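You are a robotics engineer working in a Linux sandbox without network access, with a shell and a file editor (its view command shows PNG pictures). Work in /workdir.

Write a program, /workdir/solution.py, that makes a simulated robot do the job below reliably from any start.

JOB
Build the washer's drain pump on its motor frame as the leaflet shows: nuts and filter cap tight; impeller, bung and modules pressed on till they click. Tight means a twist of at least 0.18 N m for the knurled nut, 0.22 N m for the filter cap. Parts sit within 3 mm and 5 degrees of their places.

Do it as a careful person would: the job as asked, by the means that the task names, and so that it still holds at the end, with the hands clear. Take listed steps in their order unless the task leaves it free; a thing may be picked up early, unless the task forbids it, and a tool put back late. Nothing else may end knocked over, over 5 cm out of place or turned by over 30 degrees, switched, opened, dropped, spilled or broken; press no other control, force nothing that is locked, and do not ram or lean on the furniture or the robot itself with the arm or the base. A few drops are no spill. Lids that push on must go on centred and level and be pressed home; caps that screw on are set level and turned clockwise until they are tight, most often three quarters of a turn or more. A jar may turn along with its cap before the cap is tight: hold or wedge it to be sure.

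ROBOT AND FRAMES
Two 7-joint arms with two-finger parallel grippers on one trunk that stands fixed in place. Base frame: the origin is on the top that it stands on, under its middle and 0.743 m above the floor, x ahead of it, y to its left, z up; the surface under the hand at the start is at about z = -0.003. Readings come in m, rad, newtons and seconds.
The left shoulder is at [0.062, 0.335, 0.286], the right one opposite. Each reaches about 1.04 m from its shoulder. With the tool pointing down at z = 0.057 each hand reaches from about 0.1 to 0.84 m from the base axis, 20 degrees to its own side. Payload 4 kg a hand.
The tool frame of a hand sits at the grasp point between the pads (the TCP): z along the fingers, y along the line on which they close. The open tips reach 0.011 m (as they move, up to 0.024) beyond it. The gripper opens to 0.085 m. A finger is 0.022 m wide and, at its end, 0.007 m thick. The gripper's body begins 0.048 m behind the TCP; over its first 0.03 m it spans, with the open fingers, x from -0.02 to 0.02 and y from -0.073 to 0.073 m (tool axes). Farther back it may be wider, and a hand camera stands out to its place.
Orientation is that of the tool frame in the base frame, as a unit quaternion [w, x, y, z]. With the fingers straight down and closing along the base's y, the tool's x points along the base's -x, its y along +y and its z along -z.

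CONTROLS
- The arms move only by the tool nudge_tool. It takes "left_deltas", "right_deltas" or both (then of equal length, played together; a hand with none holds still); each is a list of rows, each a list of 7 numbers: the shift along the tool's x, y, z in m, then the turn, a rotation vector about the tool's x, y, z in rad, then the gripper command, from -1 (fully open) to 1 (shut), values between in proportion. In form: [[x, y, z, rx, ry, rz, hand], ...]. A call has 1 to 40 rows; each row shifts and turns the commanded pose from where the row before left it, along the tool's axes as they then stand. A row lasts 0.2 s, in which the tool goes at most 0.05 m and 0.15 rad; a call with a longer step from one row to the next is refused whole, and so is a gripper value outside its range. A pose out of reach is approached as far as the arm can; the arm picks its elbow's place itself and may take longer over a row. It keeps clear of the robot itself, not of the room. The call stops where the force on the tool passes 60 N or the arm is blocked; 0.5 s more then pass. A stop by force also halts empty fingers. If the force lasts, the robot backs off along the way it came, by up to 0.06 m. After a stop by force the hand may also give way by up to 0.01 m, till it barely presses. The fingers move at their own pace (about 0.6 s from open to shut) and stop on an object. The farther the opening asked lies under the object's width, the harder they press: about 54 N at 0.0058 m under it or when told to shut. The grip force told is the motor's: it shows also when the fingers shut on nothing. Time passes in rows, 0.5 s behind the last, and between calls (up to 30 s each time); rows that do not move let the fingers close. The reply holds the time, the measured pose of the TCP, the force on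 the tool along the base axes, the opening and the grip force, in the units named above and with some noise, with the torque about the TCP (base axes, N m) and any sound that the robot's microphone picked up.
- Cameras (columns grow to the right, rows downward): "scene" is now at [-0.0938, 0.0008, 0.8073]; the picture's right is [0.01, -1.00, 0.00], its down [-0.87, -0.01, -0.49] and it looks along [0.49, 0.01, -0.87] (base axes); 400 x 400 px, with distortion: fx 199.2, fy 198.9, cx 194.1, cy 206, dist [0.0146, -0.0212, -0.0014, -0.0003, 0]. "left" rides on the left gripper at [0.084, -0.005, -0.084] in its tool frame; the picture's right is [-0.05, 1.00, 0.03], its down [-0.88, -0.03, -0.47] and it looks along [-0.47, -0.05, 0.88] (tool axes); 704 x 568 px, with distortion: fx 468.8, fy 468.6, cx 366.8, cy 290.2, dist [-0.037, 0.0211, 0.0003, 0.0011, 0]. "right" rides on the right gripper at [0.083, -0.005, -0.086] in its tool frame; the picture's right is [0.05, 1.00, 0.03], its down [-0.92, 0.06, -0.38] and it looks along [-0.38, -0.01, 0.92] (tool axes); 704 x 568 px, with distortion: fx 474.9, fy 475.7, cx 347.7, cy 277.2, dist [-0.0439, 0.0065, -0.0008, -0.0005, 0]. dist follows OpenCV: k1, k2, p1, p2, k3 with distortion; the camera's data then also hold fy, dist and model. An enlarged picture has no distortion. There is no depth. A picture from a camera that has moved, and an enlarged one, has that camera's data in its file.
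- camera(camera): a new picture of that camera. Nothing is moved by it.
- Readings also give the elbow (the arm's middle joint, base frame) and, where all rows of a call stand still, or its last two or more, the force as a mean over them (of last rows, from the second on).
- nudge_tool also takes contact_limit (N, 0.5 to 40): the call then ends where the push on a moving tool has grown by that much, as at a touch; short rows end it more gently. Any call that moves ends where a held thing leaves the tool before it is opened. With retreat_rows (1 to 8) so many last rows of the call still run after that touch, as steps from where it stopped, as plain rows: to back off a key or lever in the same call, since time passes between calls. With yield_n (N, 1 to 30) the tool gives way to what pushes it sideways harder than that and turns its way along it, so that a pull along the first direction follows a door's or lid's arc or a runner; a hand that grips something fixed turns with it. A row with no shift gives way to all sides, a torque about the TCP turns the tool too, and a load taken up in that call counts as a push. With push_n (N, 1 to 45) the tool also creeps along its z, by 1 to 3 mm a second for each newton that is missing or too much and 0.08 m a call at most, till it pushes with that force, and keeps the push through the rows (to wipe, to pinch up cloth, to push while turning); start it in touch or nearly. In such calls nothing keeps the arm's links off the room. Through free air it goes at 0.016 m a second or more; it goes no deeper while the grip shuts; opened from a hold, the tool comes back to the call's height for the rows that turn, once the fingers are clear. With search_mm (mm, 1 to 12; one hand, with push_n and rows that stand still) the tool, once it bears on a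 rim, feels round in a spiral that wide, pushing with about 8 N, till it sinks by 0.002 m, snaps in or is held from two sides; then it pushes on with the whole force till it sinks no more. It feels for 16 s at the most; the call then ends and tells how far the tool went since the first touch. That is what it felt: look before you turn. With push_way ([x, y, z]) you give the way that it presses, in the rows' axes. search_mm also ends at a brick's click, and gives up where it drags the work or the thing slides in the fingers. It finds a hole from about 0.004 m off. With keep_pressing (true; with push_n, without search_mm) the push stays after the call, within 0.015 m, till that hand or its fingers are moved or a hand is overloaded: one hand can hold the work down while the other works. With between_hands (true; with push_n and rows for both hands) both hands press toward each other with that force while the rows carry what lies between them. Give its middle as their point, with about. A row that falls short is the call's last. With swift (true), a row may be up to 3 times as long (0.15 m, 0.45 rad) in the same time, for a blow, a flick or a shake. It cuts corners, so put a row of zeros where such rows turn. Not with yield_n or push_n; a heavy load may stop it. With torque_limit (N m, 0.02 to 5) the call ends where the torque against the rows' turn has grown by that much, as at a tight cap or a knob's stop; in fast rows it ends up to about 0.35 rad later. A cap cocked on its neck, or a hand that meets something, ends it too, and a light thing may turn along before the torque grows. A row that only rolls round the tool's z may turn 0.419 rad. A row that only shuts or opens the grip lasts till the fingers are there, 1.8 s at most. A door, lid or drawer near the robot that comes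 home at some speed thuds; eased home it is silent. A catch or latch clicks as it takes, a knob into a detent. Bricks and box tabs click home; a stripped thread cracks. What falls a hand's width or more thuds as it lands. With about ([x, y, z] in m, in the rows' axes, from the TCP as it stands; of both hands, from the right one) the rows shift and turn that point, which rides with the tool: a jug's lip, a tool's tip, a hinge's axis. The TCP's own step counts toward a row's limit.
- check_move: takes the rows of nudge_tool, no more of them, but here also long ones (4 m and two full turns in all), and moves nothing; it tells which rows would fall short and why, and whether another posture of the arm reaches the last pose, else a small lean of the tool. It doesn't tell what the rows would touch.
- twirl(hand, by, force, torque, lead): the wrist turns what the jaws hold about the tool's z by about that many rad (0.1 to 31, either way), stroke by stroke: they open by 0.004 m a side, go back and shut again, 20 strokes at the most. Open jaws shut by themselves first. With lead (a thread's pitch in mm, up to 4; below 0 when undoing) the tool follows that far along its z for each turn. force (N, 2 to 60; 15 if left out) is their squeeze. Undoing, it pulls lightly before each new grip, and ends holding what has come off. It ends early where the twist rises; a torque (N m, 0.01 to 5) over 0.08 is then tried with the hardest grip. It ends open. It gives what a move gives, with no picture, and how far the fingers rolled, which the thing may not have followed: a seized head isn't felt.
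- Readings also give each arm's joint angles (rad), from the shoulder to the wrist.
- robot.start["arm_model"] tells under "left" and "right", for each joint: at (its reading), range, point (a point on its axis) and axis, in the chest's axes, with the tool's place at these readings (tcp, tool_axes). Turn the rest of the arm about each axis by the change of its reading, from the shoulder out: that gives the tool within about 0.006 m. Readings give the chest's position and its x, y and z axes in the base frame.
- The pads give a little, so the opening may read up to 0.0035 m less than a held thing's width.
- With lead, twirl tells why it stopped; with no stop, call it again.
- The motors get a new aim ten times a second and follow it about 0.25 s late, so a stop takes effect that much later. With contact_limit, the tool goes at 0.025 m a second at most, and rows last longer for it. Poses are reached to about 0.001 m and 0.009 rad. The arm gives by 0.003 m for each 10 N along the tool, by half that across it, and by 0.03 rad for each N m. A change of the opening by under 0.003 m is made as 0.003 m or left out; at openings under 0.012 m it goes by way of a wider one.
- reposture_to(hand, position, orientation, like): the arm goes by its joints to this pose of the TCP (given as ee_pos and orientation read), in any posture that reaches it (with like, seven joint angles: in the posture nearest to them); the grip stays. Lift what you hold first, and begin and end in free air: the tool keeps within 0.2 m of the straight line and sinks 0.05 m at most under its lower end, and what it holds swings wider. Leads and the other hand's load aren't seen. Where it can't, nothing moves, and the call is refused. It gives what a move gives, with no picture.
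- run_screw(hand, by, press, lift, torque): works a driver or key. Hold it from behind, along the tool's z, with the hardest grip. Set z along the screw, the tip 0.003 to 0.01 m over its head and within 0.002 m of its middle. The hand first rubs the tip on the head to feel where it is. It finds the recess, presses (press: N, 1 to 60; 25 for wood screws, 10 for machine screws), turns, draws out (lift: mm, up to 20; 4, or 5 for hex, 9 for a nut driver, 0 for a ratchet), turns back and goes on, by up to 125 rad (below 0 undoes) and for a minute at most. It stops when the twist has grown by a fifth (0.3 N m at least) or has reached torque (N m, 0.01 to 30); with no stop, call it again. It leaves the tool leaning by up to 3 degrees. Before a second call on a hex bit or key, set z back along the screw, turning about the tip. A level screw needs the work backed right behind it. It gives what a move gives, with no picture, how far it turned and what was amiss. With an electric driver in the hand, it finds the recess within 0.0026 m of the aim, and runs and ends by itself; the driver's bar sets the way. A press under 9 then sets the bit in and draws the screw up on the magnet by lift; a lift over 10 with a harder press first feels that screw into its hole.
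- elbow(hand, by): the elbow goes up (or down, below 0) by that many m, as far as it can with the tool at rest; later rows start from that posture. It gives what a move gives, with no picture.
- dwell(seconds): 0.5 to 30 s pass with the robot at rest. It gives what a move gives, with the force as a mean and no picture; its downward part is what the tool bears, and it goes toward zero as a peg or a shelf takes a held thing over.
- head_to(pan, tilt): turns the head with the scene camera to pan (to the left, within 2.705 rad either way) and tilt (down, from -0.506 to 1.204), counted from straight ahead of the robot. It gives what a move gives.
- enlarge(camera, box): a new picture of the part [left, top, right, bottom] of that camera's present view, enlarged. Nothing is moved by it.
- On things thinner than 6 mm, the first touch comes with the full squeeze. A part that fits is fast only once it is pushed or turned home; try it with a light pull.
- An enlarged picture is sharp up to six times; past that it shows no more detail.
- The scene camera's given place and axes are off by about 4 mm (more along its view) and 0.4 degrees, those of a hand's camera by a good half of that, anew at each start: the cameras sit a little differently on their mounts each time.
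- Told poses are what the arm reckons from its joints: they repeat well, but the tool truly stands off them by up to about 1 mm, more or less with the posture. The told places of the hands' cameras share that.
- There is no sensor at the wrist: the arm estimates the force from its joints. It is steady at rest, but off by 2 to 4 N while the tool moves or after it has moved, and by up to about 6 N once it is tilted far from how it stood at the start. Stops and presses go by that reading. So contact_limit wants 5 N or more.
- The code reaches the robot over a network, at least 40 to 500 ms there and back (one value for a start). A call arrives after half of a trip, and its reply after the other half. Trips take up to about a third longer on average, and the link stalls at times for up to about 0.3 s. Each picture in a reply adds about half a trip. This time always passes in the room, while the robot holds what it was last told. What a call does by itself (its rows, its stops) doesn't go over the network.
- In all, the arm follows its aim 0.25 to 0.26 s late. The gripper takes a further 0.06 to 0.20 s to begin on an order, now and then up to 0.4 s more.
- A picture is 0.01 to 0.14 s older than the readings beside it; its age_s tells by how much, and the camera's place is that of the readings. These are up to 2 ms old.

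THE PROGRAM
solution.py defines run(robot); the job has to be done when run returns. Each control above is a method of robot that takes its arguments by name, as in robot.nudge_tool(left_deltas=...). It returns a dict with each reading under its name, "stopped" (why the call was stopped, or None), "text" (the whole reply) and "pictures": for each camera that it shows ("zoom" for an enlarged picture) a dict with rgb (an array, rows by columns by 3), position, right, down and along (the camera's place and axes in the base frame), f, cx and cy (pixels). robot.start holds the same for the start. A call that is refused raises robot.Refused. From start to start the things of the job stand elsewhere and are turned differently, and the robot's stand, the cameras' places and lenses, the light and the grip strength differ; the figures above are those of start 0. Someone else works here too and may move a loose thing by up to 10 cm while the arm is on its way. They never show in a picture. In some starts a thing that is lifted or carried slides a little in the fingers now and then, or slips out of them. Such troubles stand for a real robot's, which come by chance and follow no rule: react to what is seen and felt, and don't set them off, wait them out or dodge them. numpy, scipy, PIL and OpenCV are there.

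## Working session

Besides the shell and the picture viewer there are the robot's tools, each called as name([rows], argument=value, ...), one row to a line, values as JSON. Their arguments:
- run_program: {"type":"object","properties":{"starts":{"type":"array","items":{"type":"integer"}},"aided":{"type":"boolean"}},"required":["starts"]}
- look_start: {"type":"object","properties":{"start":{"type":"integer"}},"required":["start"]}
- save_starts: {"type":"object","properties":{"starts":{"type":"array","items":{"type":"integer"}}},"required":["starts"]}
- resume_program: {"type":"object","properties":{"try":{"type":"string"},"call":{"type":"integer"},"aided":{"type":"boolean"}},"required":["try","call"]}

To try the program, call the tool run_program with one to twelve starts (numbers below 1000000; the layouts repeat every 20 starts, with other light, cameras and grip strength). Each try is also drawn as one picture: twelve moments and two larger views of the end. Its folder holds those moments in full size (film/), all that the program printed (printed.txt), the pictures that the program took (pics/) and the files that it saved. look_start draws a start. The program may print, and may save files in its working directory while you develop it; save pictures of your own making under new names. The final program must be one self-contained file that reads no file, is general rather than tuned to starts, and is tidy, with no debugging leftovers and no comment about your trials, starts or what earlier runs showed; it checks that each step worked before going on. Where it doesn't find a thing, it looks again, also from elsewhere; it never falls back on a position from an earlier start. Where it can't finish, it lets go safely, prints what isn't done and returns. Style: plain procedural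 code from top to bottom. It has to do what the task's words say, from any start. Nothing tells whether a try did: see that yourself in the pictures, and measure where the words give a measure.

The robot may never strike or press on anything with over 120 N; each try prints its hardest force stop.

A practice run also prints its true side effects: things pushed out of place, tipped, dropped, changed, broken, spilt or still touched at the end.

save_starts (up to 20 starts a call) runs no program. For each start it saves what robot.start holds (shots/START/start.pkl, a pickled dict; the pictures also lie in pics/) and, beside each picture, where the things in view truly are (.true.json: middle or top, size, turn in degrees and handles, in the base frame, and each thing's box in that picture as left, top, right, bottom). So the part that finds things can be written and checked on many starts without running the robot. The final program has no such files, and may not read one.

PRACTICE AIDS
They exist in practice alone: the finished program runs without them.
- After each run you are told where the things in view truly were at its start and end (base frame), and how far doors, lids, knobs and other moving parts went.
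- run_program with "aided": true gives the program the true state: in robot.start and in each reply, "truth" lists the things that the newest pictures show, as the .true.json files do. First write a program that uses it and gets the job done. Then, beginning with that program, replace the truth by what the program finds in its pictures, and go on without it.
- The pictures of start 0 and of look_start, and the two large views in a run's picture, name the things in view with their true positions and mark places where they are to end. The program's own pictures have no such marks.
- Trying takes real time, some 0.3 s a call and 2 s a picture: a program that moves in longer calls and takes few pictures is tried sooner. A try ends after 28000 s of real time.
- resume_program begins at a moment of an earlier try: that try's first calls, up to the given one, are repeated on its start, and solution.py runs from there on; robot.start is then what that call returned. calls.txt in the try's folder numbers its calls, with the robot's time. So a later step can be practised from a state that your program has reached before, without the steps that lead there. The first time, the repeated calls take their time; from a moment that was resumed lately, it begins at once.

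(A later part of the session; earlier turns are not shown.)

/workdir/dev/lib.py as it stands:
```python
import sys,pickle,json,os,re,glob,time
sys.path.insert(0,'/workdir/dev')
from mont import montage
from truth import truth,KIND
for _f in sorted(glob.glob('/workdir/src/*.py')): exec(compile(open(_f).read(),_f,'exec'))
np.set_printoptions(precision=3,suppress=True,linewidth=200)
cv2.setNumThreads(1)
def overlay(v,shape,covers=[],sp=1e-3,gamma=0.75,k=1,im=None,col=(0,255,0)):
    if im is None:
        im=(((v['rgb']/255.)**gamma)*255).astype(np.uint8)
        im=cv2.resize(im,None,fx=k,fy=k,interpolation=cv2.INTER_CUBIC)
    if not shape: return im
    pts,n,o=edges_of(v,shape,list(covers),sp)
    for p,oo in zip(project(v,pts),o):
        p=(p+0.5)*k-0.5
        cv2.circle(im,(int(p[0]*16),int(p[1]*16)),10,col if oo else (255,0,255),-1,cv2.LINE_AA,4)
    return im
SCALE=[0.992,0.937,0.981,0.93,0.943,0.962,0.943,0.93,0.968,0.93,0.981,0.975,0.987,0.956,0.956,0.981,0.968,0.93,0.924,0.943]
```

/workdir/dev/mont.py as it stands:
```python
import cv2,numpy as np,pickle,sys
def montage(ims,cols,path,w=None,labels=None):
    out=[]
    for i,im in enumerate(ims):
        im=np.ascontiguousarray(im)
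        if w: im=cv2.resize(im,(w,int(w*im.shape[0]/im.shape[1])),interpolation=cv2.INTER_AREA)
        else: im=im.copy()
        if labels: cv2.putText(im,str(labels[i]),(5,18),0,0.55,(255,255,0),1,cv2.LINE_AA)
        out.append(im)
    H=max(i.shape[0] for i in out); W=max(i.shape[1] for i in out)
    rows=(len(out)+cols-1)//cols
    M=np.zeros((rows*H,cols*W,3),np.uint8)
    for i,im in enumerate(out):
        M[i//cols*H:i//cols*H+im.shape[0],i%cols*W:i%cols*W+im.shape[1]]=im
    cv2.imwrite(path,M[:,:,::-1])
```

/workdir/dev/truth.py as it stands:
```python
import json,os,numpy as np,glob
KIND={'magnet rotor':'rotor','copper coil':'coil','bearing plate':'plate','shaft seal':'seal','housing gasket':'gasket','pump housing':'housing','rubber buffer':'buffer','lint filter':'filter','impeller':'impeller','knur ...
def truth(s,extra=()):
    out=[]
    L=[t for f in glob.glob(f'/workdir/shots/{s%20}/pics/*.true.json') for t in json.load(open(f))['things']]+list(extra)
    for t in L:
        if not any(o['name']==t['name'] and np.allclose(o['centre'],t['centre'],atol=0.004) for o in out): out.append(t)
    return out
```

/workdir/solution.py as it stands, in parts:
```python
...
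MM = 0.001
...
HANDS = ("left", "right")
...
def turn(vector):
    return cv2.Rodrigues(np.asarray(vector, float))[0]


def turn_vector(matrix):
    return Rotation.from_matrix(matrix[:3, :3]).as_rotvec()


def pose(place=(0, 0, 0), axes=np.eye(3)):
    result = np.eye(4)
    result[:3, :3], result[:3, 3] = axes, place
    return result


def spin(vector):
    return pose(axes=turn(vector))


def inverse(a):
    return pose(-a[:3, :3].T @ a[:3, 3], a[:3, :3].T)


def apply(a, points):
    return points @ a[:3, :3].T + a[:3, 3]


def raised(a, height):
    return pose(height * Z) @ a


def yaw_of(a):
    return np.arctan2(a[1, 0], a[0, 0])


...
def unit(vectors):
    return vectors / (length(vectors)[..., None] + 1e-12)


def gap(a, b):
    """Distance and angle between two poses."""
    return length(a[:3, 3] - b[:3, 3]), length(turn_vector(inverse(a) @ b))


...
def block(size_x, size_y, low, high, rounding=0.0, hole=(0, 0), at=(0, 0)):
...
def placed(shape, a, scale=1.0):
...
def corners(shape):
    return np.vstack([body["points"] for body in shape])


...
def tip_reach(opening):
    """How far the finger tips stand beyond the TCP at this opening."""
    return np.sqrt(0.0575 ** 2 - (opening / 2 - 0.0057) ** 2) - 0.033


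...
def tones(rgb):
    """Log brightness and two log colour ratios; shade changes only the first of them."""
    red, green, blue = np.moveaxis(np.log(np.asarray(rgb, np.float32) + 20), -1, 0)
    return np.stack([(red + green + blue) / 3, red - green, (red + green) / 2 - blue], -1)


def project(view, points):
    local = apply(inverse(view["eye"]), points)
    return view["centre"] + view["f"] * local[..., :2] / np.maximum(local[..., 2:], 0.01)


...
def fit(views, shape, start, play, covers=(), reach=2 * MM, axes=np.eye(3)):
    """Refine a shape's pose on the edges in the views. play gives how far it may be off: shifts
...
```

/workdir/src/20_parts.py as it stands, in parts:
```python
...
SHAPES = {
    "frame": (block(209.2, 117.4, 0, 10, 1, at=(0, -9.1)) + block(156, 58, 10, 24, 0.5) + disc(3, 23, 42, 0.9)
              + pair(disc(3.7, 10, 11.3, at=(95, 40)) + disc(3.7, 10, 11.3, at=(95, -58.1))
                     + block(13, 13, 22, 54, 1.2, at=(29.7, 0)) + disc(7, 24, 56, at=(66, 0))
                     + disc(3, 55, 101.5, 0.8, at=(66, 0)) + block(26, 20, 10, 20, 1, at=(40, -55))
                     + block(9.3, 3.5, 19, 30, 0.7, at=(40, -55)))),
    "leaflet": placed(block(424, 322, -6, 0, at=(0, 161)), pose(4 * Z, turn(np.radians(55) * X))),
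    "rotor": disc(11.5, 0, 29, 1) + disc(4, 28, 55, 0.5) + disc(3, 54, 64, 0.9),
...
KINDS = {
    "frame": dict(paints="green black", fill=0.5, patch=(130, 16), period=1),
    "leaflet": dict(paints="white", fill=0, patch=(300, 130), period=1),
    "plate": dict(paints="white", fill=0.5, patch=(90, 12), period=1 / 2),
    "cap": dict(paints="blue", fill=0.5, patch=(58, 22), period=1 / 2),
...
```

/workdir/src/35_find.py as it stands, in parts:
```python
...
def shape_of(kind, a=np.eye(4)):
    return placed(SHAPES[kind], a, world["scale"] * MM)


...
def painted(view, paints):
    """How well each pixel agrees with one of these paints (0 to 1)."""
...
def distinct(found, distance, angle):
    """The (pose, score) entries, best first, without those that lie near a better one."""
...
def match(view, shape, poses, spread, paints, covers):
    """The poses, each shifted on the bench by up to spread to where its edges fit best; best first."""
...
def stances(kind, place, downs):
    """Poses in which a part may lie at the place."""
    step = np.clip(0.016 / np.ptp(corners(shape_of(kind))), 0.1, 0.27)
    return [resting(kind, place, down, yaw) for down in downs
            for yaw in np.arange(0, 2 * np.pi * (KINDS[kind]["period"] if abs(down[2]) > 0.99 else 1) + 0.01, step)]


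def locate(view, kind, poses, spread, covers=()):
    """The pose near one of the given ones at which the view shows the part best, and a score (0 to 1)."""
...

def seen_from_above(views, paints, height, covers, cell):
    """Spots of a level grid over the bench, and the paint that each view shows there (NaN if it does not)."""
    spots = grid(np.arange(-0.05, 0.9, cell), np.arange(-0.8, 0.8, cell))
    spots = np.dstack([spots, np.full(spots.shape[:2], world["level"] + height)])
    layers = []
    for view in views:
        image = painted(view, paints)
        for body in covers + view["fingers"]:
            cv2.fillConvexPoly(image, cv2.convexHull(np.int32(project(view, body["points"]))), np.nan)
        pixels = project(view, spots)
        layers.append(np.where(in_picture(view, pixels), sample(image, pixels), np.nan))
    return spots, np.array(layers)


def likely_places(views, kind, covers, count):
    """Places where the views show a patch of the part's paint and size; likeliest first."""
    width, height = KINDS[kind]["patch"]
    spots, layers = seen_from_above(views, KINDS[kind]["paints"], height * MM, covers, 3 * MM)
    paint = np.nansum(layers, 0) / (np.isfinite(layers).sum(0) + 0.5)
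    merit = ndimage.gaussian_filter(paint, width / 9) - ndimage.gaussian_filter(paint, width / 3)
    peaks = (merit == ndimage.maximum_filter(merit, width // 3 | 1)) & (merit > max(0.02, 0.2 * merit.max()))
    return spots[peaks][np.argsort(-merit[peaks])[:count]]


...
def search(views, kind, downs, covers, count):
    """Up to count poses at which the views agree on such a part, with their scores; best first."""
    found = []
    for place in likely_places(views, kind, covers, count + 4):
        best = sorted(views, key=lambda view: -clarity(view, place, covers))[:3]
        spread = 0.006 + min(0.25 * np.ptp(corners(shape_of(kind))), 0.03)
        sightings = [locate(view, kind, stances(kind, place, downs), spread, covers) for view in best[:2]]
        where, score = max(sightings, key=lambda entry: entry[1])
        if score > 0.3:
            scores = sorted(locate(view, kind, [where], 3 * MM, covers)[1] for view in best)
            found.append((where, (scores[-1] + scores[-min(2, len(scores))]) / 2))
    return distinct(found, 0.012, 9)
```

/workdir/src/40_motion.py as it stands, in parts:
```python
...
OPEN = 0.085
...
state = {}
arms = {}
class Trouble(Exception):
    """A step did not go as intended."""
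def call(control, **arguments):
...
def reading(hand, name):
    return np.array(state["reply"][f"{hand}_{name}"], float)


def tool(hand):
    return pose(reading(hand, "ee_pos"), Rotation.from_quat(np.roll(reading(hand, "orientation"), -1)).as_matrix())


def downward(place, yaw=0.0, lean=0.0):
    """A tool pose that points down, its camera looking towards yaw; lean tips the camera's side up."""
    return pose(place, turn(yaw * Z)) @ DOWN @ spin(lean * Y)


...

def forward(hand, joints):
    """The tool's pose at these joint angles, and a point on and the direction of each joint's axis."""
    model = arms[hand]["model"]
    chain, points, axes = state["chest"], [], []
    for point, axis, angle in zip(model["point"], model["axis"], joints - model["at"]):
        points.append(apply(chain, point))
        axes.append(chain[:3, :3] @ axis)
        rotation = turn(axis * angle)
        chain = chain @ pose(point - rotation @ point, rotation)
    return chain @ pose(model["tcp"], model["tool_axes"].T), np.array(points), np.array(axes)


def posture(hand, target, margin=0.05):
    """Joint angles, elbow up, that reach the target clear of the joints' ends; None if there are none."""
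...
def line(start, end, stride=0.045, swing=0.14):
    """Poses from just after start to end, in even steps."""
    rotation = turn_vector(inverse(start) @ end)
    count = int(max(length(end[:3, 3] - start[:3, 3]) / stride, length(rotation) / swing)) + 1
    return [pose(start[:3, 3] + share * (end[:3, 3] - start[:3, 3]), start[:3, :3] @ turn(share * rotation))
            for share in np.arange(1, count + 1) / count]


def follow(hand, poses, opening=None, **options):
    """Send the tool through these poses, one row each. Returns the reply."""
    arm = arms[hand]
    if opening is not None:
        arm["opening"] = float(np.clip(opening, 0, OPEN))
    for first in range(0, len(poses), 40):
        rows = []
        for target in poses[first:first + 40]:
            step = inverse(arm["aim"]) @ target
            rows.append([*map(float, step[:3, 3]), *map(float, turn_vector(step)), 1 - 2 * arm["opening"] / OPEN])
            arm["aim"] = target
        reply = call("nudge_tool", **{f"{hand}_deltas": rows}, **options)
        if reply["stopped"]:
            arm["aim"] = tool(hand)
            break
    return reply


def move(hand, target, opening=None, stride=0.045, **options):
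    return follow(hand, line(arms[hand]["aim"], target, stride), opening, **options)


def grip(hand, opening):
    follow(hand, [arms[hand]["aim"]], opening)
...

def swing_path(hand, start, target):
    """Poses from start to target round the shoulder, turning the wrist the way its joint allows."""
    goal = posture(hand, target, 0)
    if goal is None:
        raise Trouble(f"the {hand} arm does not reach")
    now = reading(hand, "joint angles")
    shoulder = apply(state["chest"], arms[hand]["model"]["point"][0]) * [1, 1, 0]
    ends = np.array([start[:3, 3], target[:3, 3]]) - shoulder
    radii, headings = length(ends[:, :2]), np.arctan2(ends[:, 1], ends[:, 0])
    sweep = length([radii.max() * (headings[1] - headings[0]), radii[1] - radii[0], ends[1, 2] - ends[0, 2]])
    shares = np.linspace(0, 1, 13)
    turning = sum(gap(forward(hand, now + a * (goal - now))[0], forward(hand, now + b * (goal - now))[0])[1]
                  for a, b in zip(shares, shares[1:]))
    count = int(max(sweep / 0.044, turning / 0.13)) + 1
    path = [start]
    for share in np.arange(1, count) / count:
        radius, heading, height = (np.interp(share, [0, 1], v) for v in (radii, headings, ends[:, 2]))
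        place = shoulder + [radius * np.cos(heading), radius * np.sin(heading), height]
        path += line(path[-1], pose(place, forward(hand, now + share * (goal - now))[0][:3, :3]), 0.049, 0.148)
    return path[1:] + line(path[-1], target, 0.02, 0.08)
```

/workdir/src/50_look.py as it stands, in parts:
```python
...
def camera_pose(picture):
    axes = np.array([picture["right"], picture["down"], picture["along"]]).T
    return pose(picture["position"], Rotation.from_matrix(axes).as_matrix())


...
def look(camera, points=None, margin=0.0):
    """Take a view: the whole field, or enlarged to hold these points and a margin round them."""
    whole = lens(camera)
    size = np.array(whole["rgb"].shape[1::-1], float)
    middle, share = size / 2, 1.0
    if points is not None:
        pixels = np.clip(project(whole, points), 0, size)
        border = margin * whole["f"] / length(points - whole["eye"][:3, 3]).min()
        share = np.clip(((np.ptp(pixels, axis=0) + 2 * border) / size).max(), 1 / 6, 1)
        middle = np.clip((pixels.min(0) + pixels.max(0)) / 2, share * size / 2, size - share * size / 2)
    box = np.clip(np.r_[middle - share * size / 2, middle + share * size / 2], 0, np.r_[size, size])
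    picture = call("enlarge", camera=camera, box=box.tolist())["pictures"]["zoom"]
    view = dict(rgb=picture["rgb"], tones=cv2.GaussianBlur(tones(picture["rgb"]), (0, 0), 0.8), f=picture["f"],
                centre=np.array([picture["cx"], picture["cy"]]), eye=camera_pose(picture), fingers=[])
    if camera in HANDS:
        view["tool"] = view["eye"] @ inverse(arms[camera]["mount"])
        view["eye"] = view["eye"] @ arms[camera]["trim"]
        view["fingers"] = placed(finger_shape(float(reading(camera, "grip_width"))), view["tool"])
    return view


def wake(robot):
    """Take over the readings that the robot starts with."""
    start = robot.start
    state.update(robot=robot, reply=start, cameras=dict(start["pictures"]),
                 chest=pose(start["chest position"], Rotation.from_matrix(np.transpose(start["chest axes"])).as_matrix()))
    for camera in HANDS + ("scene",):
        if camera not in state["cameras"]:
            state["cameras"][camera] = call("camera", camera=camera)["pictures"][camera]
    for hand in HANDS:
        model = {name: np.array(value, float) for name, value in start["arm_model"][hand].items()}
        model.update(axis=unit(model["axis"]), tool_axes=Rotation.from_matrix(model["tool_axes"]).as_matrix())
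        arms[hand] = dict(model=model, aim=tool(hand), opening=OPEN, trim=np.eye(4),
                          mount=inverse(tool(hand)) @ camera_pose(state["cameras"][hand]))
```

```bash
cd /workdir && python - <<'EOF'
s=open('src/20_parts.py').read()
s=s.replace("placed(block(424, 322, -6, 0, at=(0, 161)), pose(4 * Z, turn(np.radians(55) * X)))","placed(block(424, 304, -4, 0, at=(0, 152)), pose(2 * Z, turn(np.radians(61) * X)))")
open('src/20_parts.py','w').write(s)
s=open('src/40_motion.py').read()
a=s.index("def follow("); b=s.index("def swing_path")
s=s[:a]+'''def follow(hand, poses, opening=None, **options):
    """Send the tool from where it stands through these poses, one row each. Returns the reply."""
    if opening is not None:
        arms[hand]["opening"] = float(np.clip(opening, 0, OPEN))
    steps = [inverse(before) @ after for before, after in zip([tool(hand)] + poses, poses)]
    rows = [np.r_[step[:3, 3], turn_vector(step), 1 - 2 * arms[hand]["opening"] / OPEN].tolist() for step in steps]
    for first in range(0, len(rows), 40):
        reply = call("nudge_tool", **{f"{hand}_deltas": rows[first:first + 40]}, **options)
        if reply["stopped"]:
            break
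    return reply


def move(hand, target, opening=None, stride=0.045, **options):
    return follow(hand, line(tool(hand), target, stride), opening, **options)


def grip(hand, opening):
    follow(hand, [tool(hand)], opening)
    return float(reading(hand, "grip_width"))


'''+s[b:]
open('src/40_motion.py','w').write(s)
s=open('src/50_look.py').read()
s=s.replace("model=model, aim=tool(hand), opening","model=model, opening")
s=s.replace('''def wake(robot):''','''def eye_on(hand, point, distance, yaw, lean):
    """The tool pose at which the hand's camera has the point in clear view at that distance."""
    eye = downward((0, 0, 0), yaw, lean) @ arms[hand]["mount"]
    return downward(point - apply(eye, distance * unit(Z - 0.1 * Y)), yaw, lean)


def wake(robot):''')
open('src/50_look.py','w').write(s)
EOF
cat > src/60_survey.py <<'EOF'
# ---------------------------------------------------------------- getting to know the bench

def outward(hand):
    return 1 if hand == "left" else -1


def lookout(hand, x, y):
    """A pose high over the bench from which the hand's camera looks straight down on its own side."""
    return downward((x, outward(hand) * (y + 0.04), 0.35), outward(hand) * np.pi / 2, 0.4)


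def park(hand):
    if gap(tool(hand), lookout(hand, 0.26, 0.55))[0] > 0.03:
        travel(hand, lookout(hand, 0.26, 0.55), OPEN)


def find_frame():
    """The frame and the leaflet's board behind it, roughly, from the scene camera."""
    world.update(level=0.0, scale=0.96)
    best = (None, 0.45, None, None)
    for place in likely_places([look("scene", np.array([[0.2, -0.45, 0], [0.2, 0.45, 0]]))], "frame", [], 4):
        view = look("scene", place[None], 0.19)
        where, score = locate(view, "frame", stances("frame", place, [-Z]), 0.05)
        for world["scale"] in (0.9, 0.93, 0.99, 1.02, 0.96) if score > 0.2 else ():
            best = max(best, (*locate(view, "frame", [where, where @ pose(-0.018 * Y, turn(np.pi * Z))], 0.015),
                              world["scale"], view), key=lambda entry: entry[1])
        if best[1] > 0.6:
            break
    frame, _, scale, _ = best
    if frame is None:
        raise Trouble("the motor frame was not found")
    view = look("scene", apply(frame, np.array([[-0.34, 0.3, 0.3], [0.34, 0.3, 0.3], [0, 0, 0]])))
    boards = []
    for world["scale"] in np.arange(0.88, 1.05, 0.02):
        where = frame @ pose(0.13 * Y)
        for spread in (0.12, 0.03):
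            where, score = locate(view, "leaflet", [where @ spin(a * Z) for a in np.arange(-0.15, 0.16, 0.03)], spread)
        boards.append((shape_of("leaflet", inverse(frame) @ where), score))
    world.update(frame=frame, scale=scale, leaflet=max(boards, key=lambda entry: entry[1])[0])


def frame_views(hand):
    """Views of the frame from far and near and from several sides, and the height of its core by touch."""
    frame, views = world["frame"], []
    ahead = yaw_of(frame) + np.pi / 2
    for distance, yaws in ((0.42, (1.6, 0.8)), (0.42, (-1.0, -0.5)), (0.24, (-1.0, -0.5)),
                           (0.24, (1.6, 1.2, 0.8)), (0.24, (0.0, 0.4))):
        options = [eye_on(hand, apply(frame, 0.03 * Z), nearer * distance, ahead + outward(hand) * yaw, lean)
                   for nearer in (1, 0.85) for lean in (0, -0.25, 0.25) for yaw in yaws]
        options = [option for option in options if option[2, 3] > 0.14 and posture(hand, option) is not None]
        if options:
            travel(hand, options[0], OPEN)
            call("dwell", seconds=0.5)
            views.append(look(hand, corners(shape_of("frame", frame)), 0.025))
    return views


def calibrate(hand, views):
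    """Find how the hand's camera truly sits, the frame's pose and the kit's scale from views of the frame."""
    arm, frame, sightings = arms[hand], world["frame"], []
    for view in views:
        where, _ = locate(view, "frame", [frame @ spin(a * Z) for a in (-0.06, -0.03, 0, 0.03, 0.06)], 0.03)
        for reach in (6 * MM, 3 * MM):
            where, support = fit([view], shape_of("frame"), where, [0.02] * 3 + [0.02] * 3, reach=reach)
        if support > 0.55:
            sightings.append((view["tool"] @ arm["mount"], inverse(view["eye"]) @ where))
    if len(sightings) < 3:
        raise Trouble(f"the {hand} camera does not make out the frame")

    def misfit(x):
        errors = [inverse(pose(x[6:9], turn(x[9:12]) @ turn(yaw_of(frame) * Z))) @ eye @ pose(x[:3], turn(x[3:6]))
                  @ pose(seen[:3, 3] * (1 + x[12]), seen[:3, :3]) for eye, seen in sightings]
        return np.r_[np.ravel([np.r_[error[:3, 3] / (0.25 * MM), turn_vector(error) / 0.002] for error in errors]),
                     x[:3] / (3 * MM), x[3:6] / 0.005, x[9:11] / 0.002, x[12] / 0.05]

    x = least_squares(misfit, np.r_[np.zeros(6), frame[:3, 3], np.zeros(4)], x_scale=MM, loss="soft_l1", f_scale=2).x
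    arm["trim"] = pose(x[:3], turn(x[3:6]))
    world.update(frame=pose(x[6:9], turn((yaw_of(frame) + x[11]) * Z)), level=x[8], scale=world["scale"] * (1 + x[12]))


def touch_core(hand):
    """Correct the camera's height on the hand by a light touch on the frame's core."""
    frame = world["frame"]
    spot = apply(frame, world["scale"] * MM * np.array([0, -20, 24])) + tip_reach(0) * Z
    touching = downward(spot, yaw_of(frame) + np.pi / 2)
    if posture(hand, raised(touching, 0.1)) is None:
        return
    travel(hand, raised(touching, 0.1), 0)
    move(hand, raised(touching, 0.012), stride=0.03)
    touched = move(hand, raised(touching, -0.01), stride=2 * MM, contact_limit=6)["stopped"]
    error = tool(hand)[2, 3] - spot[2]
    move(hand, raised(touching, 0.1))
    if touched and abs(error) < 0.006:
        arms[hand]["trim"] = pose(-error * arms[hand]["mount"][2, :3]) @ arms[hand]["trim"]
        world.update(frame=raised(frame, error), level=world["level"] + error)


def sweep(hand):
    """Views that cover the hand's side of the bench."""
    views = []
    for x, y in ((0.56, 0.06), (0.24, 0.06), (0.26, 0.3), (0.56, 0.3), (0.54, 0.5), (0.26, 0.55)):
        travel(hand, lookout(hand, x, y), OPEN)
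        views.append(look(hand))
    return views


EOF
cat > dev/e6.py <<'EOF'
import pickle,time
np.set_printoptions(precision=2,suppress=True,linewidth=200)
def travel(h,T,w=None):
    a=tool(h); z=max(a[2,3],T[2,3]); up=raised(a,z-a[2,3]); top=raised(T,z-T[2,3])
    r=follow(h,line(a,up)+swing_path(h,up,top)+line(top,T),w)
    if r['stopped'] or gap(tool(h),T)[0]>0.006: print(h,T[:3,3],r['stopped'],gap(tool(h),T))
def strip(V): return [{k:v[k] for k in ('rgb','f','centre','eye','fingers','tool') if k in v} for v in V]
def run(robot):
    wake(robot); D={}
    for h in HANDS: park(h)
    find_frame(); D['w0']=dict(world)
    for h in HANDS:
        V=frame_views(h); D['cal'+h]=strip(V)
        try:
            calibrate(h,V); z=world['level']; touch_core(h)
            print(h,len(V),'F',world['frame'][:3,3]*1000,'s %.4f'%world['scale'],'touch %.2f'%((world['level']-z)*1000))
        except Trouble as e: print(e)
        D['w'+h]=dict(world)
        D['sweep'+h]=strip(sweep(h))
    D['scene']=strip([look('scene',np.array([[0.15,0,0],[0.15,s*0.55,0],[0.75,0,0]])) for s in(1,-1)])
    D['arms']=arms; D['chest']=state['chest']
    pickle.dump(D,open('shots.pkl','wb'))
EOF
cat src/*.py dev/e6.py > solution.py
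cat > dev/t4.py <<'EOF'
exec(open('/workdir/dev/lib.py').read())
class R: start=pickle.load(open('shots/0/start.pkl','rb'))
wake(R)
for h in HANDS:
    for x,y in ((0.56, 0.06), (0.24, 0.06), (0.26, 0.3), (0.56, 0.3), (0.54, 0.5), (0.26, 0.55)): print(h,posture(h,lookout(h,x,y)))
print(arms['left']['model'])
EOF
python dev/t4.py
```

```text
left [ 0.213  0.491  0.     1.151 -0.395  1.423  1.402]
left [ 0.54  -0.235  0.     1.999 -0.368  1.187  1.137]
left [-0.583 -0.163  0.     1.947 -0.331  1.586  2.187]
left [-0.257  0.504  0.     1.13  -0.386  1.612  1.833]
left [-0.605  0.695  0.     0.794 -0.342  1.871  2.11 ]
left [-1.089  0.29   0.     1.455 -0.184  1.752  2.66 ]
right [ 0.213  0.49   0.     1.152 -0.395  1.423  1.402]
right [ 0.54  -0.235  0.     1.999 -0.368  1.188  1.137]
right [-0.585 -0.164  0.     1.947 -0.331  1.587  2.188]
right [-0.258  0.503  0.     1.131 -0.386  1.612  1.833]
right [-0.606  0.695  0.     0.795 -0.342  1.871  2.11 ]
right [-1.091  0.29   0.     1.455 -0.184  1.753  2.66 ]
{'at': array([ 0.459,  0.216, -0.283,  1.47 ,  0.06 ,  1.463,  2.399]), 'range': array([[-3.054,  3.054],
       [-2.199,  2.199],
       [-3.054,  3.054],
       [ 0.035,  2.531],
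       [-3.054,  3.054],
       [-2.042,  2.042],
       [-3.054,  3.054]]), 'point': array([[ 0.06 ,  0.33 , -0.128],
       [ 0.062,  0.335,  0.   ],
       [ 0.105,  0.321,  0.205],
       [ 0.142,  0.296,  0.411],
       [ 0.29 ,  0.151,  0.39 ],
       [ 0.368,  0.08 ,  0.378],
       [ 0.368,  0.08 ,  0.211]]), 'axis': array([[ 0.   ,  0.   , -1.   ],
       [ 0.443,  0.897,  0.   ],
       [ 0.192, -0.095,  0.977],
       [ 0.67 ,  0.74 , -0.06 ],
       [ 0.733, -0.672, -0.107],
       [ 0.676,  0.737, -0.   ],
       [ 0.001, -0.001, -1.   ]]), 'slides': array([0., 0., 0., 0., 0., 0., 0.]), 'tcp': array([0.368, 0.079, 0.069]), 'tool_axes': array([[-1.   , -0.   , -0.001],
       [-0.   ,  1.   , -0.001],
       [ 0.001, -0.001, -1.   ]])}
```

```bash
cd /workdir && python - <<'EOF'
s=open('src/60_survey.py').read()
a=s.index("def frame_views"); b=s.index("        options = [option for")
s=s[:a]+'''def frame_views(hand):
    """Views of the frame from far and near and from several sides."""
    frame, views = world["frame"], []
    for distance, aside in ((0.42, 2.9), (0.42, 0.4), (0.24, 0.4), (0.24, 2.3), (0.24, 1.2)):
        yaw = heading_of(hand, frame[:3, 3]) + outward(hand) * aside
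        options = [eye_on(hand, apply(frame, 0.03 * Z), nearer * distance, yaw - outward(hand) * back * aside, lean)
                   for lean in (0, -0.25, 0.25) for nearer in (1, 0.9) for back in (0, 0.2, 0.4)]
'''+s[b:]
open('src/60_survey.py','w').write(s)
s=open('src/40_motion.py').read()
s=s.replace('''def forward(''','''def shoulder(hand):
    return apply(state["chest"], arms[hand]["model"]["point"][1])


def heading_of(hand, place):
    return np.arctan2(*(place - shoulder(hand))[1::-1])


def forward(''')
s=s.replace('''    shoulder = apply(state["chest"], arms[hand]["model"]["point"][0]) * [1, 1, 0]
    ends = np.array([start[:3, 3], target[:3, 3]]) - shoulder
''','''    ends = np.array([start[:3, 3], target[:3, 3]]) - shoulder(hand)
''').replace("place = shoulder + [","place = shoulder(hand) + [")
open('src/40_motion.py','w').write(s)
EOF
cat src/*.py dev/e6.py > solution.py
```

```text
(no output)
```

run_program(starts=[20])

```text
start 20: the program crashed; ended at 11 s after 6 calls; force stops 0; side effects: none; picture: runs/009_start20/film.png
truly, at the start (base frame, m): magnet rotor middle [0.548, 0.143, 0.029], turned -99.0 degrees; copper coil middle [0.515, -0.181, 0.011], turned 139.0 degrees; copper coil middle [0.634, -0.453, 0.011], turned 159.0 degrees; bearing plate middle [0.255, 0.31, 0.008], turned -103.0 degrees; shaft seal middle [0.437, -0.479, 0.003], turned -131.0 degrees; housing gasket middle [0.351, 0.165, 0.001]; pump housing middle [0.342, -0.029, 0.028], turned -139.0 degrees; rubber buffer middle [0.442, 0.163, 0.002], turned 29.0 degrees; rubber buffer middle [0.296, -0.331, 0.002], turned -78.0 degrees; lint filter middle [0.35, -0.299, 0.019], turned 68.0 degrees; impeller middle [0.353, -0.165, 0.004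], turned 74.0 degrees; knurled nut middle [0.548, -0.154, 0.005], turned 23.0 degrees; filter cap middle [0.433, -0.202, 0.018], turned -67.0 degrees; drain bung middle [0.376, 0.076, 0.006], turned 44.0 degrees; cut-out module middle [0.434, -0.27, 0.005], turned -12.0 degrees; capacitor module middle [0.352, -0.216, 0.005], turned 132.0 degrees
truly, at the end (base frame, m): magnet rotor middle [0.548, 0.143, 0.029], turned -99.0 degrees; copper coil middle [0.515, -0.181, 0.011], turned 139.0 degrees; bearing plate middle [0.255, 0.31, 0.008], turned -103.0 degrees; shaft seal middle [0.437, -0.479, 0.003], turned -131.0 degrees; housing gasket middle [0.351, 0.165, 0.001]; pump housing middle [0.342, -0.029, 0.028], turned -139.0 degrees; rubber buffer middle [0.442, 0.163, 0.002], turned 29.0 degrees; rubber buffer middle [0.296, -0.331, 0.002], turned -78.0 degrees; lint filter middle [0.35, -0.299, 0.019], turned 68.0 degrees; impeller middle [0.353, -0.165, 0.004], turned 74.0 degrees; knurled nut middle [0.548, -0.154, 0.005], turned 23.0 degrees; filter cap middle [0.433, -0.202, 0.018], turned -67.0 degrees; drain bung middle [0.376, 0.076, 0.006], turned 44.0 degrees; cut-out module middle [0.434, -0.27, 0.005], turned -12.0 degrees; capacitor module middle [0.352, -0.216, 0.005], turned 132.0 degrees; drive belt pack middle [0.372, -0.59, 0.026], turned -90.0 degrees
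Traceback (most recent call last):
  File "solution.py", line 852, in run
    find_frame(); D['w0']=dict(world)
    ~~~~~~~~~~^^
  File "solution.py", line 767, in find_frame
    raise Trouble("the motor frame was not found")
<run_path>.Trouble: the motor frame was not found
```

```bash
cd /workdir && ls runs/009_start20 runs/009_start20/pics; cat runs/009_start20/calls.txt | cut -c1-200; cat runs/009_start20/pics/*zoom*.json | head -c 700; df -h /workdir | tail -1; du -sh runs; python -c "
import sys,glob,cv2
sys.path.insert(0,'dev')
from mont import montage
montage([cv2.imread(f)[:,:,::-1] for f in sorted(glob.glob('runs/009_start20/pics/*zoom*.png'))],4,'tmp/a.png')"
```

```text
runs/009_start20:
calls.txt
film
film.png
pics
printed.txt
solution.py

runs/009_start20/pics:
000_left.json
000_left.png
000_right.json
000_right.png
000_scene.json
000_scene.png
004_zoom.json
004_zoom.png
005_zoom.json
005_zoom.png
006_zoom.json
006_zoom.png
007_zoom.json
007_zoom.png
1 4.0 s nudge_tool
2 7.9 s nudge_tool
3 8.1 s enlarge
4 8.5 s enlarge
5 9.6 s enlarge
6 10.8 s enlarge
{"position": [-0.5257, -1.9244, 1.36], "right": [0.8837, -0.4681, 0.0], "down": [-0.2416, -0.4561, -0.8565], "along": [0.4009, 0.7569, -0.5161], "f": 2174.8, "cx": 407.6, "cy": 73.0, "age_s": 0.095}{"position": [-0.5257, -1.9244, 1.36], "right": [0.8837, -0.4681, 0.0], "down": [-0.2416, -0.4561, -0.8565], "along": [0.4009, 0.7569, -0.5161], "f": 2657.9, "cx": 261.8, "cy": 151.2, "age_s": 0.093}{"position": [-0.5257, -1.9244, 1.36], "right": [0.8837, -0.4681, 0.0], "down": [-0.2416, -0.4561, -0.8565], "along": [0.4009, 0.7569, -0.5161], "f": 2652.5, "cx": 650.1, "cy": 123.0, "age_s": 0.098}{"position": [-0.5257, -1.9244, 1.36], "right": [0.8837, -0.4681, 0.0], "down": [-0.2416, -0.4561, -0.85/dev/vda        252G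  1.9G   80G   3% /
430M	runs
```

View /workdir/tmp/a.png

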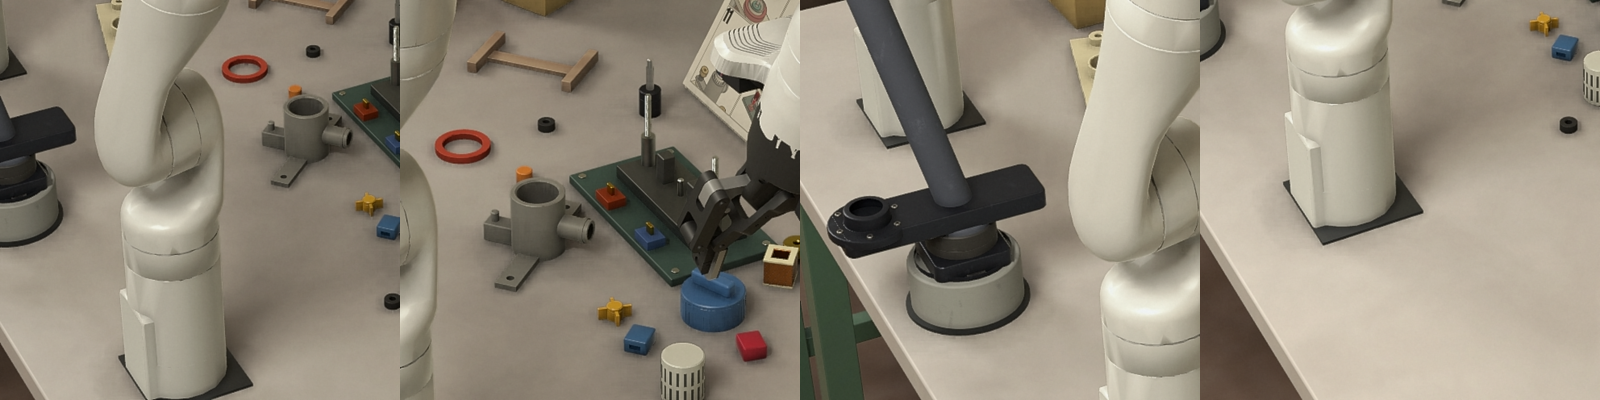

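save_starts(starts=[20,21,22,23,24,25,26,27,28,29,30,31,32,33,34,35,36,37,38,39])

```text
shots/20: start.pkl, pics/000_scene.true.json, pics/000_right.true.json, pics/000_left.true.json
shots/21: start.pkl, pics/000_scene.true.json, pics/000_right.true.json, pics/000_left.true.json
shots/22: start.pkl, pics/000_scene.true.json, pics/000_right.true.json, pics/000_left.true.json
shots/23: start.pkl, pics/000_scene.true.json, pics/000_right.true.json, pics/000_left.true.json
shots/24: start.pkl, pics/000_scene.true.json, pics/000_right.true.json, pics/000_left.true.json
shots/25: start.pkl, pics/000_scene.true.json, pics/000_right.true.json, pics/000_left.true.json
shots/26: start.pkl, pics/000_scene.true.json, pics/000_right.true.json, pics/000_left.true.json
shots/27: start.pkl, pics/000_scene.true.json, pics/000_right.true.json, pics/000_left.true.json
shots/28: start.pkl, pics/000_scene.true.json, pics/000_right.true.json, pics/000_left.true.json
shots/29: start.pkl, pics/000_scene.true.json, pics/000_right.true.json, pics/000_left.true.json
shots/30: start.pkl, pics/000_scene.true.json, pics/000_right.true.json, pics/000_left.true.json
shots/31: start.pkl, pics/000_scene.true.json, pics/000_right.true.json, pics/000_left.true.json
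shots/32: start.pkl, pics/000_scene.true.json, pics/000_right.true.json, pics/000_left.true.json
shots/33: start.pkl, pics/000_scene.true.json, pics/000_right.true.json, pics/000_left.true.json
shots/34: start.pkl, pics/000_scene.true.json, pics/000_right.true.json, pics/000_left.true.json
shots/35: start.pkl, pics/000_scene.true.json, pics/000_right.true.json, pics/000_left.true.json
shots/36: start.pkl, pics/000_scene.true.json, pics/000_right.true.json, pics/000_left.true.json
shots/37: start.pkl, pics/000_scene.true.json, pics/000_right.true.json, pics/000_left.true.json
shots/38: start.pkl, pics/000_scene.true.json, pics/000_right.true.json, pics/000_left.true.json
shots/39: start.pkl, pics/000_scene.true.json, pics/000_right.true.json, pics/000_left.true.json
```

```bash
cd /workdir && cat > dev/t4.py <<'EOF'
exec(open('/workdir/dev/lib.py').read())
for s in range(40):
    st=pickle.load(open(f'shots/{s}/start.pkl','rb')); P=st['pictures']; state['reply']=st
    o=[s,list(P) if len(P)<3 else '']
    if 'scene' in P: o+=[np.array(P['scene']['position']).round(2),round(P['scene']['f'])]
    for h in HANDS:
        if h in P: m=inverse(tool(h))@camera_pose(P[h]); o+=[(m[:3,3]*1000).round().astype(int),m[:2,2].round(2),round(P[h]['f'])]
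    if s>15: print(*o)
EOF
python dev/t4.py
```

```text
16  [-0.09  0.02  0.81] 151 [ 83   2 -84] [-0.49 -0.01] 387 [ 79   3 -80] [-0.39 -0.04] 436
17  [-0.09  0.02  0.82] 173 [ 77  -4 -84] [-0.42  0.02] 445 [ 83  -3 -81] [-0.44  0.05] 441
18  [-0.09  0.    0.81] 180 [ 82  -3 -83] [-0.44 -0.02] 475 [ 83   2 -86] [-0.37 -0.  ] 478
19  [-0.09  0.    0.81] 183 [ 81   3 -82] [-0.38 -0.  ] 414 [ 79  -4 -83] [-0.42 -0.01] 432
20  [-0.53 -1.92  1.36] 534 [ 81  -2 -87] [-0.35 -0.04] 471 [ 80   1 -85] [-0.46 -0.04] 437
21  [-0.09  0.    0.81] 175 [ 77   0 -80] [-0.47  0.04] 404 [ 77  -4 -82] [-0.39  0.02] 423
22  [-0.09  0.01  0.81] 179 [ 79  -1 -86] [-0.43 -0.06] 494 [ 81   2 -85] [-0.44  0.03] 475
23  [-0.09  0.02  0.81] 189 [ 81  -2 -81] [-0.44  0.01] 416 [ 84  -5 -86] [-0.49  0.02] 430
24  [-0.09  0.01  0.81] 185 [ 79   1 -84] [-0.51  0.02] 424 [ 80   2 -83] [-0.39  0.04] 444
25  [-0.1  -0.02  0.81] 176 [ 85  -1 -84] [-0.4  -0.02] 421 [ 84  -5 -84] [-0.4   0.01] 501
26  [-0.09  0.01  0.81] 188 [ 77   0 -82] [-0.43 -0.02] 448 [ 74  -2 -83] [-0.41 -0.06] 412
27  [-0.09  0.    0.81] 191 [ 81   6 -81] [-0.45 -0.06] 406 [ 76  -1 -82] [-0.36 -0.05] 416
28  [-0.09 -0.02  0.82] 184 [ 81   3 -82] [-0.45 -0.03] 413 [ 76   3 -86] [-0.39 -0.01] 405
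29  [-0.09  0.01  0.81] 188 [ 76   5 -80] [-0.45 -0.07] 489 [ 76  -3 -87] [-0.36 -0.01] 464
30  [-0.1  -0.    0.81] 177 [ 82   0 -85] [-0.44 -0.02] 457 [ 74  -3 -83] [-0.35  0.03] 411
31  [-0.09  0.01  0.81] 160 [ 79   4 -80] [-0.44 -0.01] 399 [ 78   5 -86] [-0.49 -0.03] 445
32  [-0.1  0.   0.8] 197 [ 73   1 -80] [-0.38  0.06] 461 [ 75   2 -82] [-0.5   0.04] 481
33  [-0.1   0.02  0.81] 171 [ 78   1 -81] [-0.39  0.03] 438 [ 79  -4 -85] [-0.42 -0.04] 476
34  [-0.09  0.01  0.81] 170 [ 79  -1 -86] [-0.48  0.01] 467 [ 79   6 -85] [-0.4  -0.01] 445
35  [-0.1  -0.01  0.8 ] 218 [ 80   2 -81] [-0.5   0.02] 422 [ 77  -2 -86] [-0.48 -0.01] 460
36  [-0.1   0.01  0.81] 160 [ 84  -3 -83] [-0.44  0.02] 431 [ 81  -2 -81] [-0.46 -0.05] 433
37  [-0.1   0.02  0.8 ] 212 [ 77   3 -87] [-0.36  0.01] 418 [ 84   4 -84] [-0.45  0.05] 445
38  [-0.09  0.01  0.81] 183 [ 75  -2 -84] [-0.48  0.06] 417 [ 81   6 -82] [-0.37 -0.07] 404
39  [-0.1   0.01  0.8 ] 190 [ 75  -3 -80] [-0.36 -0.01] 452 [ 81  -1 -84] [-0.43 -0.03] 447
```

```bash
cd /workdir && python - <<'EOF'
s=open('src/60_survey.py').read()
a=s.index("def find_frame"); b=s.index("def frame_views")
s=s[:a]+s[b:]
s+='''def find_leaflet(hand):
    """The shape of the leaflet's board, which stands behind the frame."""
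    frame = world["frame"]
    options = [eye_on(hand, apply(frame, np.array([0, 0.19, 0.11])), distance, yaw_of(frame) + np.pi / 2
                      + outward(hand) * aside, -0.4) for aside in (0, 0.3, 0.6) for distance in (0.5, 0.42)]
    travel(hand, next(option for option in options + [tool(hand)] if posture(hand, option, 0.02) is not None), OPEN)
    view, boards = look(hand), []
    for scale in np.arange(0.88, 1.05, 0.02):
        board, where = placed(SHAPES["leaflet"], np.eye(4), scale * MM), frame @ pose(0.13 * Y)
        for spread in (0.1, 0.03):
            guesses = [where @ spin(a * Z) for a in np.arange(-0.15, 0.16, 0.03)]
            where, _ = match(view, board, guesses, spread, None, [])[0]
        where, support = fit([view], board, where, [0.01, 0.01, 0, 0, 0, 0.05], reach=0.012)
        boards.append((placed(board, where), support))
    state["lv"] = view
    return max(boards, key=lambda entry: entry[1])[0]


def survey():
    """Find the frame, calibrate both hands on it and return views of the whole bench."""
    world.update(level=0.0, scale=0.96)
    for hand in HANDS:
        park(hand)
    views = sweep("left") + sweep("right")
    frames = search(views, "frame", [-Z], [], 0)
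    if not frames or frames[0][1] < 0.3:
        raise Trouble("the motor frame was not found")
    world["frame"] = frames[0][0]
    return views


'''
open('src/60_survey.py','w').write(s)
s=open('src/20_parts.py').read()
s=s.replace('''    "leaflet": dict(paints="white", fill=0, patch=(300, 130), period=1),\n''','')
open('src/20_parts.py','w').write(s)
s=open('src/50_look.py').read()
s=s.replace('''        view["tool"] = view''','''        view["hand"] = camera
        view["tool"] = view''')
open('src/50_look.py','w').write(s)
s=open('dev/e6.py').read()
s=s[:s.index("def run")].replace("'tool')","'tool','hand')")+'''def run(robot):
    wake(robot); D={}
    D['sweep']=strip(survey()); D['w0']=dict(world)
    for h in HANDS[::-1]:
        V=frame_views(h); D['cal'+h]=strip(V)
        try:
            calibrate(h,V); z=world['level']; touch_core(h)
            print(h,len(V),'F',world['frame'][:3,3]*1000,'s %.4f'%world['scale'],'touch %.2f'%((world['level']-z)*1000))
        except Trouble as e: print(e)
        D['w'+h]=dict(world)
        if (world['frame'][1,3]>0)==(h=='right'): world['leaflet']=find_leaflet(h); D['lv']=strip([state['lv']])
        if h=='right': park(h)
    D['arms']=arms; D['chest']=state['chest']; D['world']=world
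    pickle.dump(D,open('shots.pkl','wb'))
'''
open('dev/e6.py','w').write(s)
EOF
cat > dev/t2.py <<'EOF'
exec(open('/workdir/dev/lib.py').read())
for s in (1,2,3,4,8,10,11,14,15,16):
    L,T=pickle.load(open(f'runs/008_start{s}/shots.pkl','rb')); L=L[1:]
    for v in L: v['tones']=cv2.GaussianBlur(tones(v['rgb']),(0,0),0.8)
    world.update(scale=0.96,level=0.0)
    t=time.time()
    r=search(L,'frame',[-Z],[],0)
    print(s,[(np.round(a[:3,3],3).tolist(),round(np.degrees(yaw_of(a))),round(float(b),2)) for a,b in r],round(time.time()-t,1))
EOF
python dev/t2.py; cat src/*.py dev/e6.py > solution.py
```

```text
1 [([0.507, 0.013, -0.005], -87, 0.73)] 7.4
2 [([0.572, 0.839, -0.0], -16, 0.28)] 7.4
3 [([0.435, 0.167, -0.002], -93, 0.57)] 7.4
4 [([0.475, 0.088, -0.004], -96, 0.78)] 7.3
8 [([0.492, -0.085, -0.004], -84, 0.79)] 6.9
10 [([0.504, 0.02, 0.007], -83, 0.71)] 7.4
11 [([0.45, 0.134, 0.004], -83, 0.78)] 7.3
14 [([0.481, 0.077, -0.003], -94, 0.82)] 7.1
15 [] 7.1
16 [([0.435, 0.144, -0.004], -95, 0.8)] 7.5
```

```bash
cd /workdir && cat > dev/t3.py <<'EOF'
exec(open('/workdir/dev/lib.py').read())
ims=[]
PAINTS['bench']=((-99,999),(-9,0.12),(-0.3,0.2))
for s in (2,15):
    L,T=pickle.load(open(f'runs/008_start{s}/shots.pkl','rb')); L=L[1:]
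    for v in L: v['tones']=cv2.GaussianBlur(tones(v['rgb']),(0,0),0.8)
    world.update(scale=0.96,level=0.0)
    for p in ('green','black','white','card','bench'):
        spots,layers=seen_from_above(L,p,0.012,[],3*MM)
        m=np.nansum(layers,0)/(np.isfinite(layers).sum(0)+0.5)
        ims.append(np.dstack([np.uint8(255*m)]*3)[::-1])
montage(ims,5,'tmp/a.png')
EOF
python dev/t3.py
```

```text
(no output)
```

View /workdir/tmp/a.png

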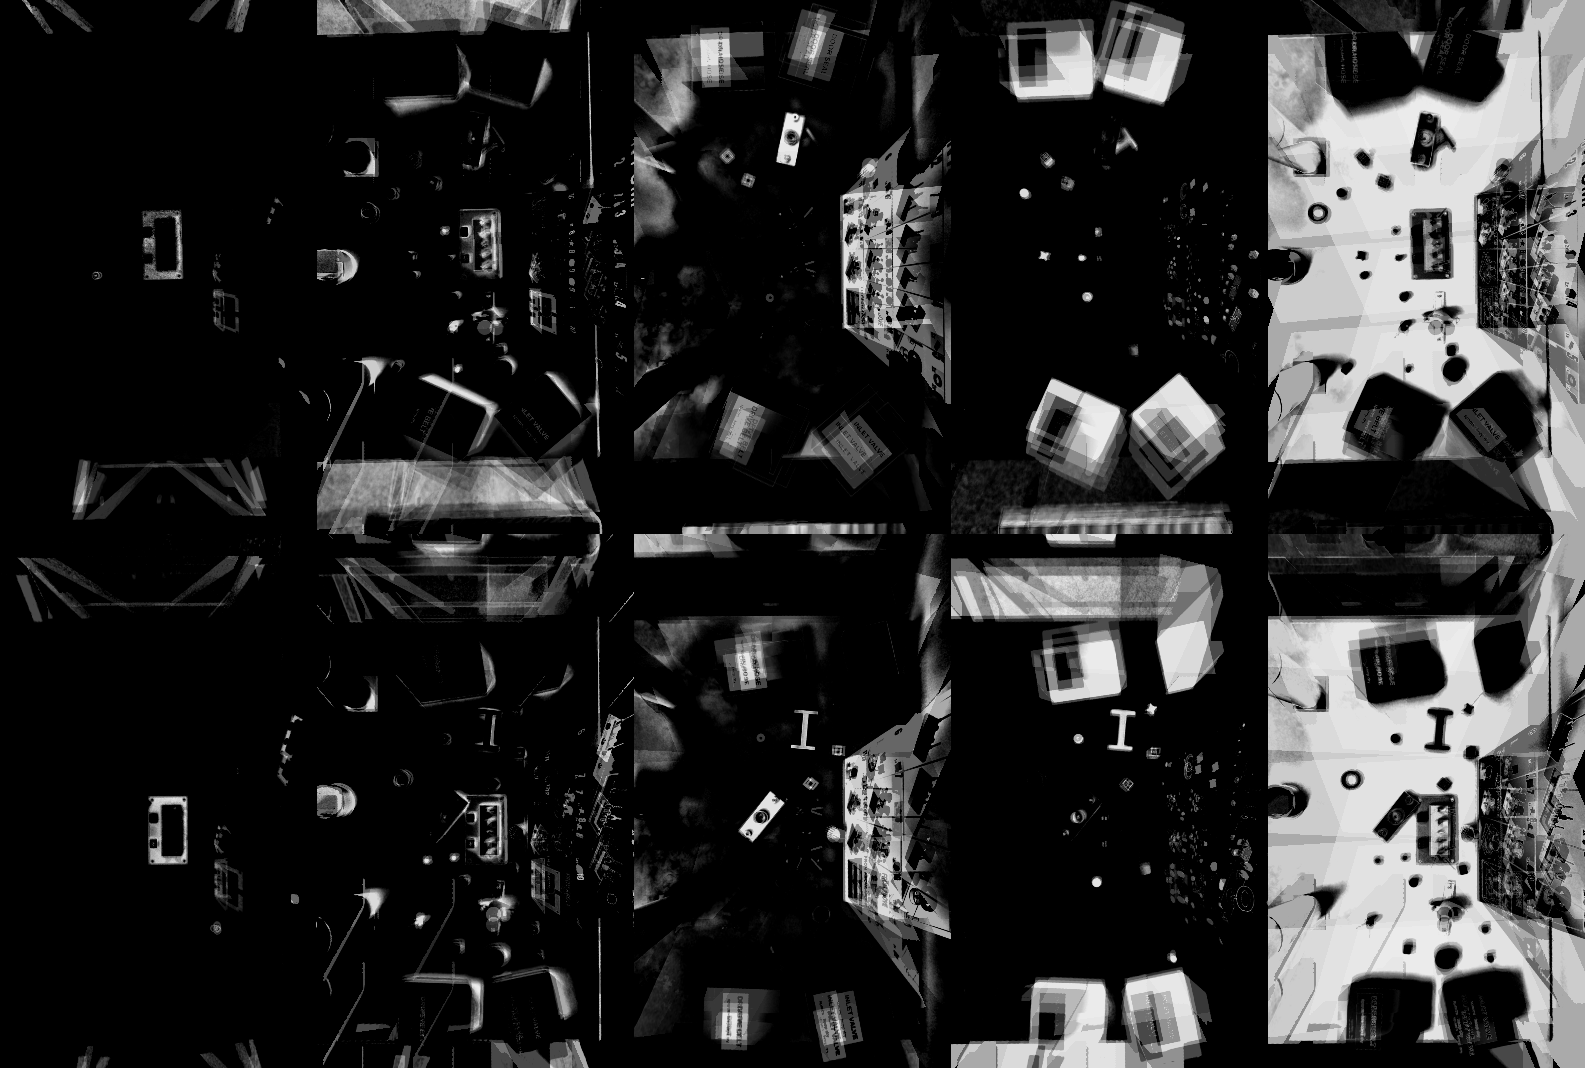

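```bash
cd /workdir && python - <<'EOF'
s=open('src/20_parts.py').read()
s=s.replace('paints="green black", fill=0.5, patch=(130, 16)','paints="green", fill=0.15, patch=(190, 10)')
open('src/20_parts.py','w').write(s)
s=open('src/35_find.py').read()
s=s.replace('''        image = painted(view, paints)
        for body in covers + view["fingers"]:
            cv2.fillConvexPoly(image, cv2.convexHull(np.int32(project(view, body["points"]))), np.nan)
''','''        image = np.where(silhouette(view, covers, 1) | silhouette(view, view["fingers"], 10),
                         np.float32(np.nan), painted(view, paints))
''').replace('''def seen_from_above(''','''def silhouette(view, shape, margin):
    """Which pixels lie within the outlines of the shape's solids or that many pixels off them."""
    mask = np.zeros(view["rgb"].shape[:2], np.uint8)
    for body in shape:
        cv2.fillConvexPoly(mask, cv2.convexHull(np.int32(project(view, body["points"]))), 1)
    return cv2.dilate(mask, np.ones((2 * margin + 1,) * 2)) > 0


def seen_from_above(''')
s=s.replace('''& (merit > max(0.02, 0.2 * merit.max()))
''','''& (merit > 0.03)
    peaks &= (np.abs(spots[..., 0] - 0.41) < 0.41) & (np.abs(spots[..., 1]) < 0.66)
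''')
s=s.replace('''    for place in likely_places(views, kind, covers, count + 4):
''','''    for place in likely_places(views, kind, covers, 12):
        if sum(score > 0.7 for _, score in distinct(found, 0.012, 9)) >= count:
            break
''')
open('src/35_find.py','w').write(s)
EOF
sed -i 's/"frame", \[-Z\], \[\], 0)/"frame", [-Z], [], 1)/' src/60_survey.py; sed -i "s/\[-Z\],\[\],0)/[-Z],[],1)/" dev/t2.py; python dev/t2.py; cat src/*.py dev/e6.py > solution.py
```

```text
1 [([0.506, 0.01, -0.003], -88, 0.61)] 2.7
2 [([0.445, 0.062, 0.003], -89, 0.78)] 2.4
3 [([0.435, 0.164, -0.001], -93, 0.51)] 5.6
4 [([0.475, 0.088, -0.004], -96, 0.8)] 2.6
8 [([0.492, -0.085, -0.004], -84, 0.79)] 2.6
10 [([0.506, 0.025, 0.004], -84, 0.88)] 2.6
11 [([0.453, 0.135, 0.002], -83, 0.65)] 5.5
14 [([0.481, 0.077, -0.003], -94, 0.82)] 2.5
15 [([0.462, -0.085, -0.0], -90, 0.73)] 2.4
16 [([0.435, 0.144, -0.005], -95, 0.77)] 2.4
```

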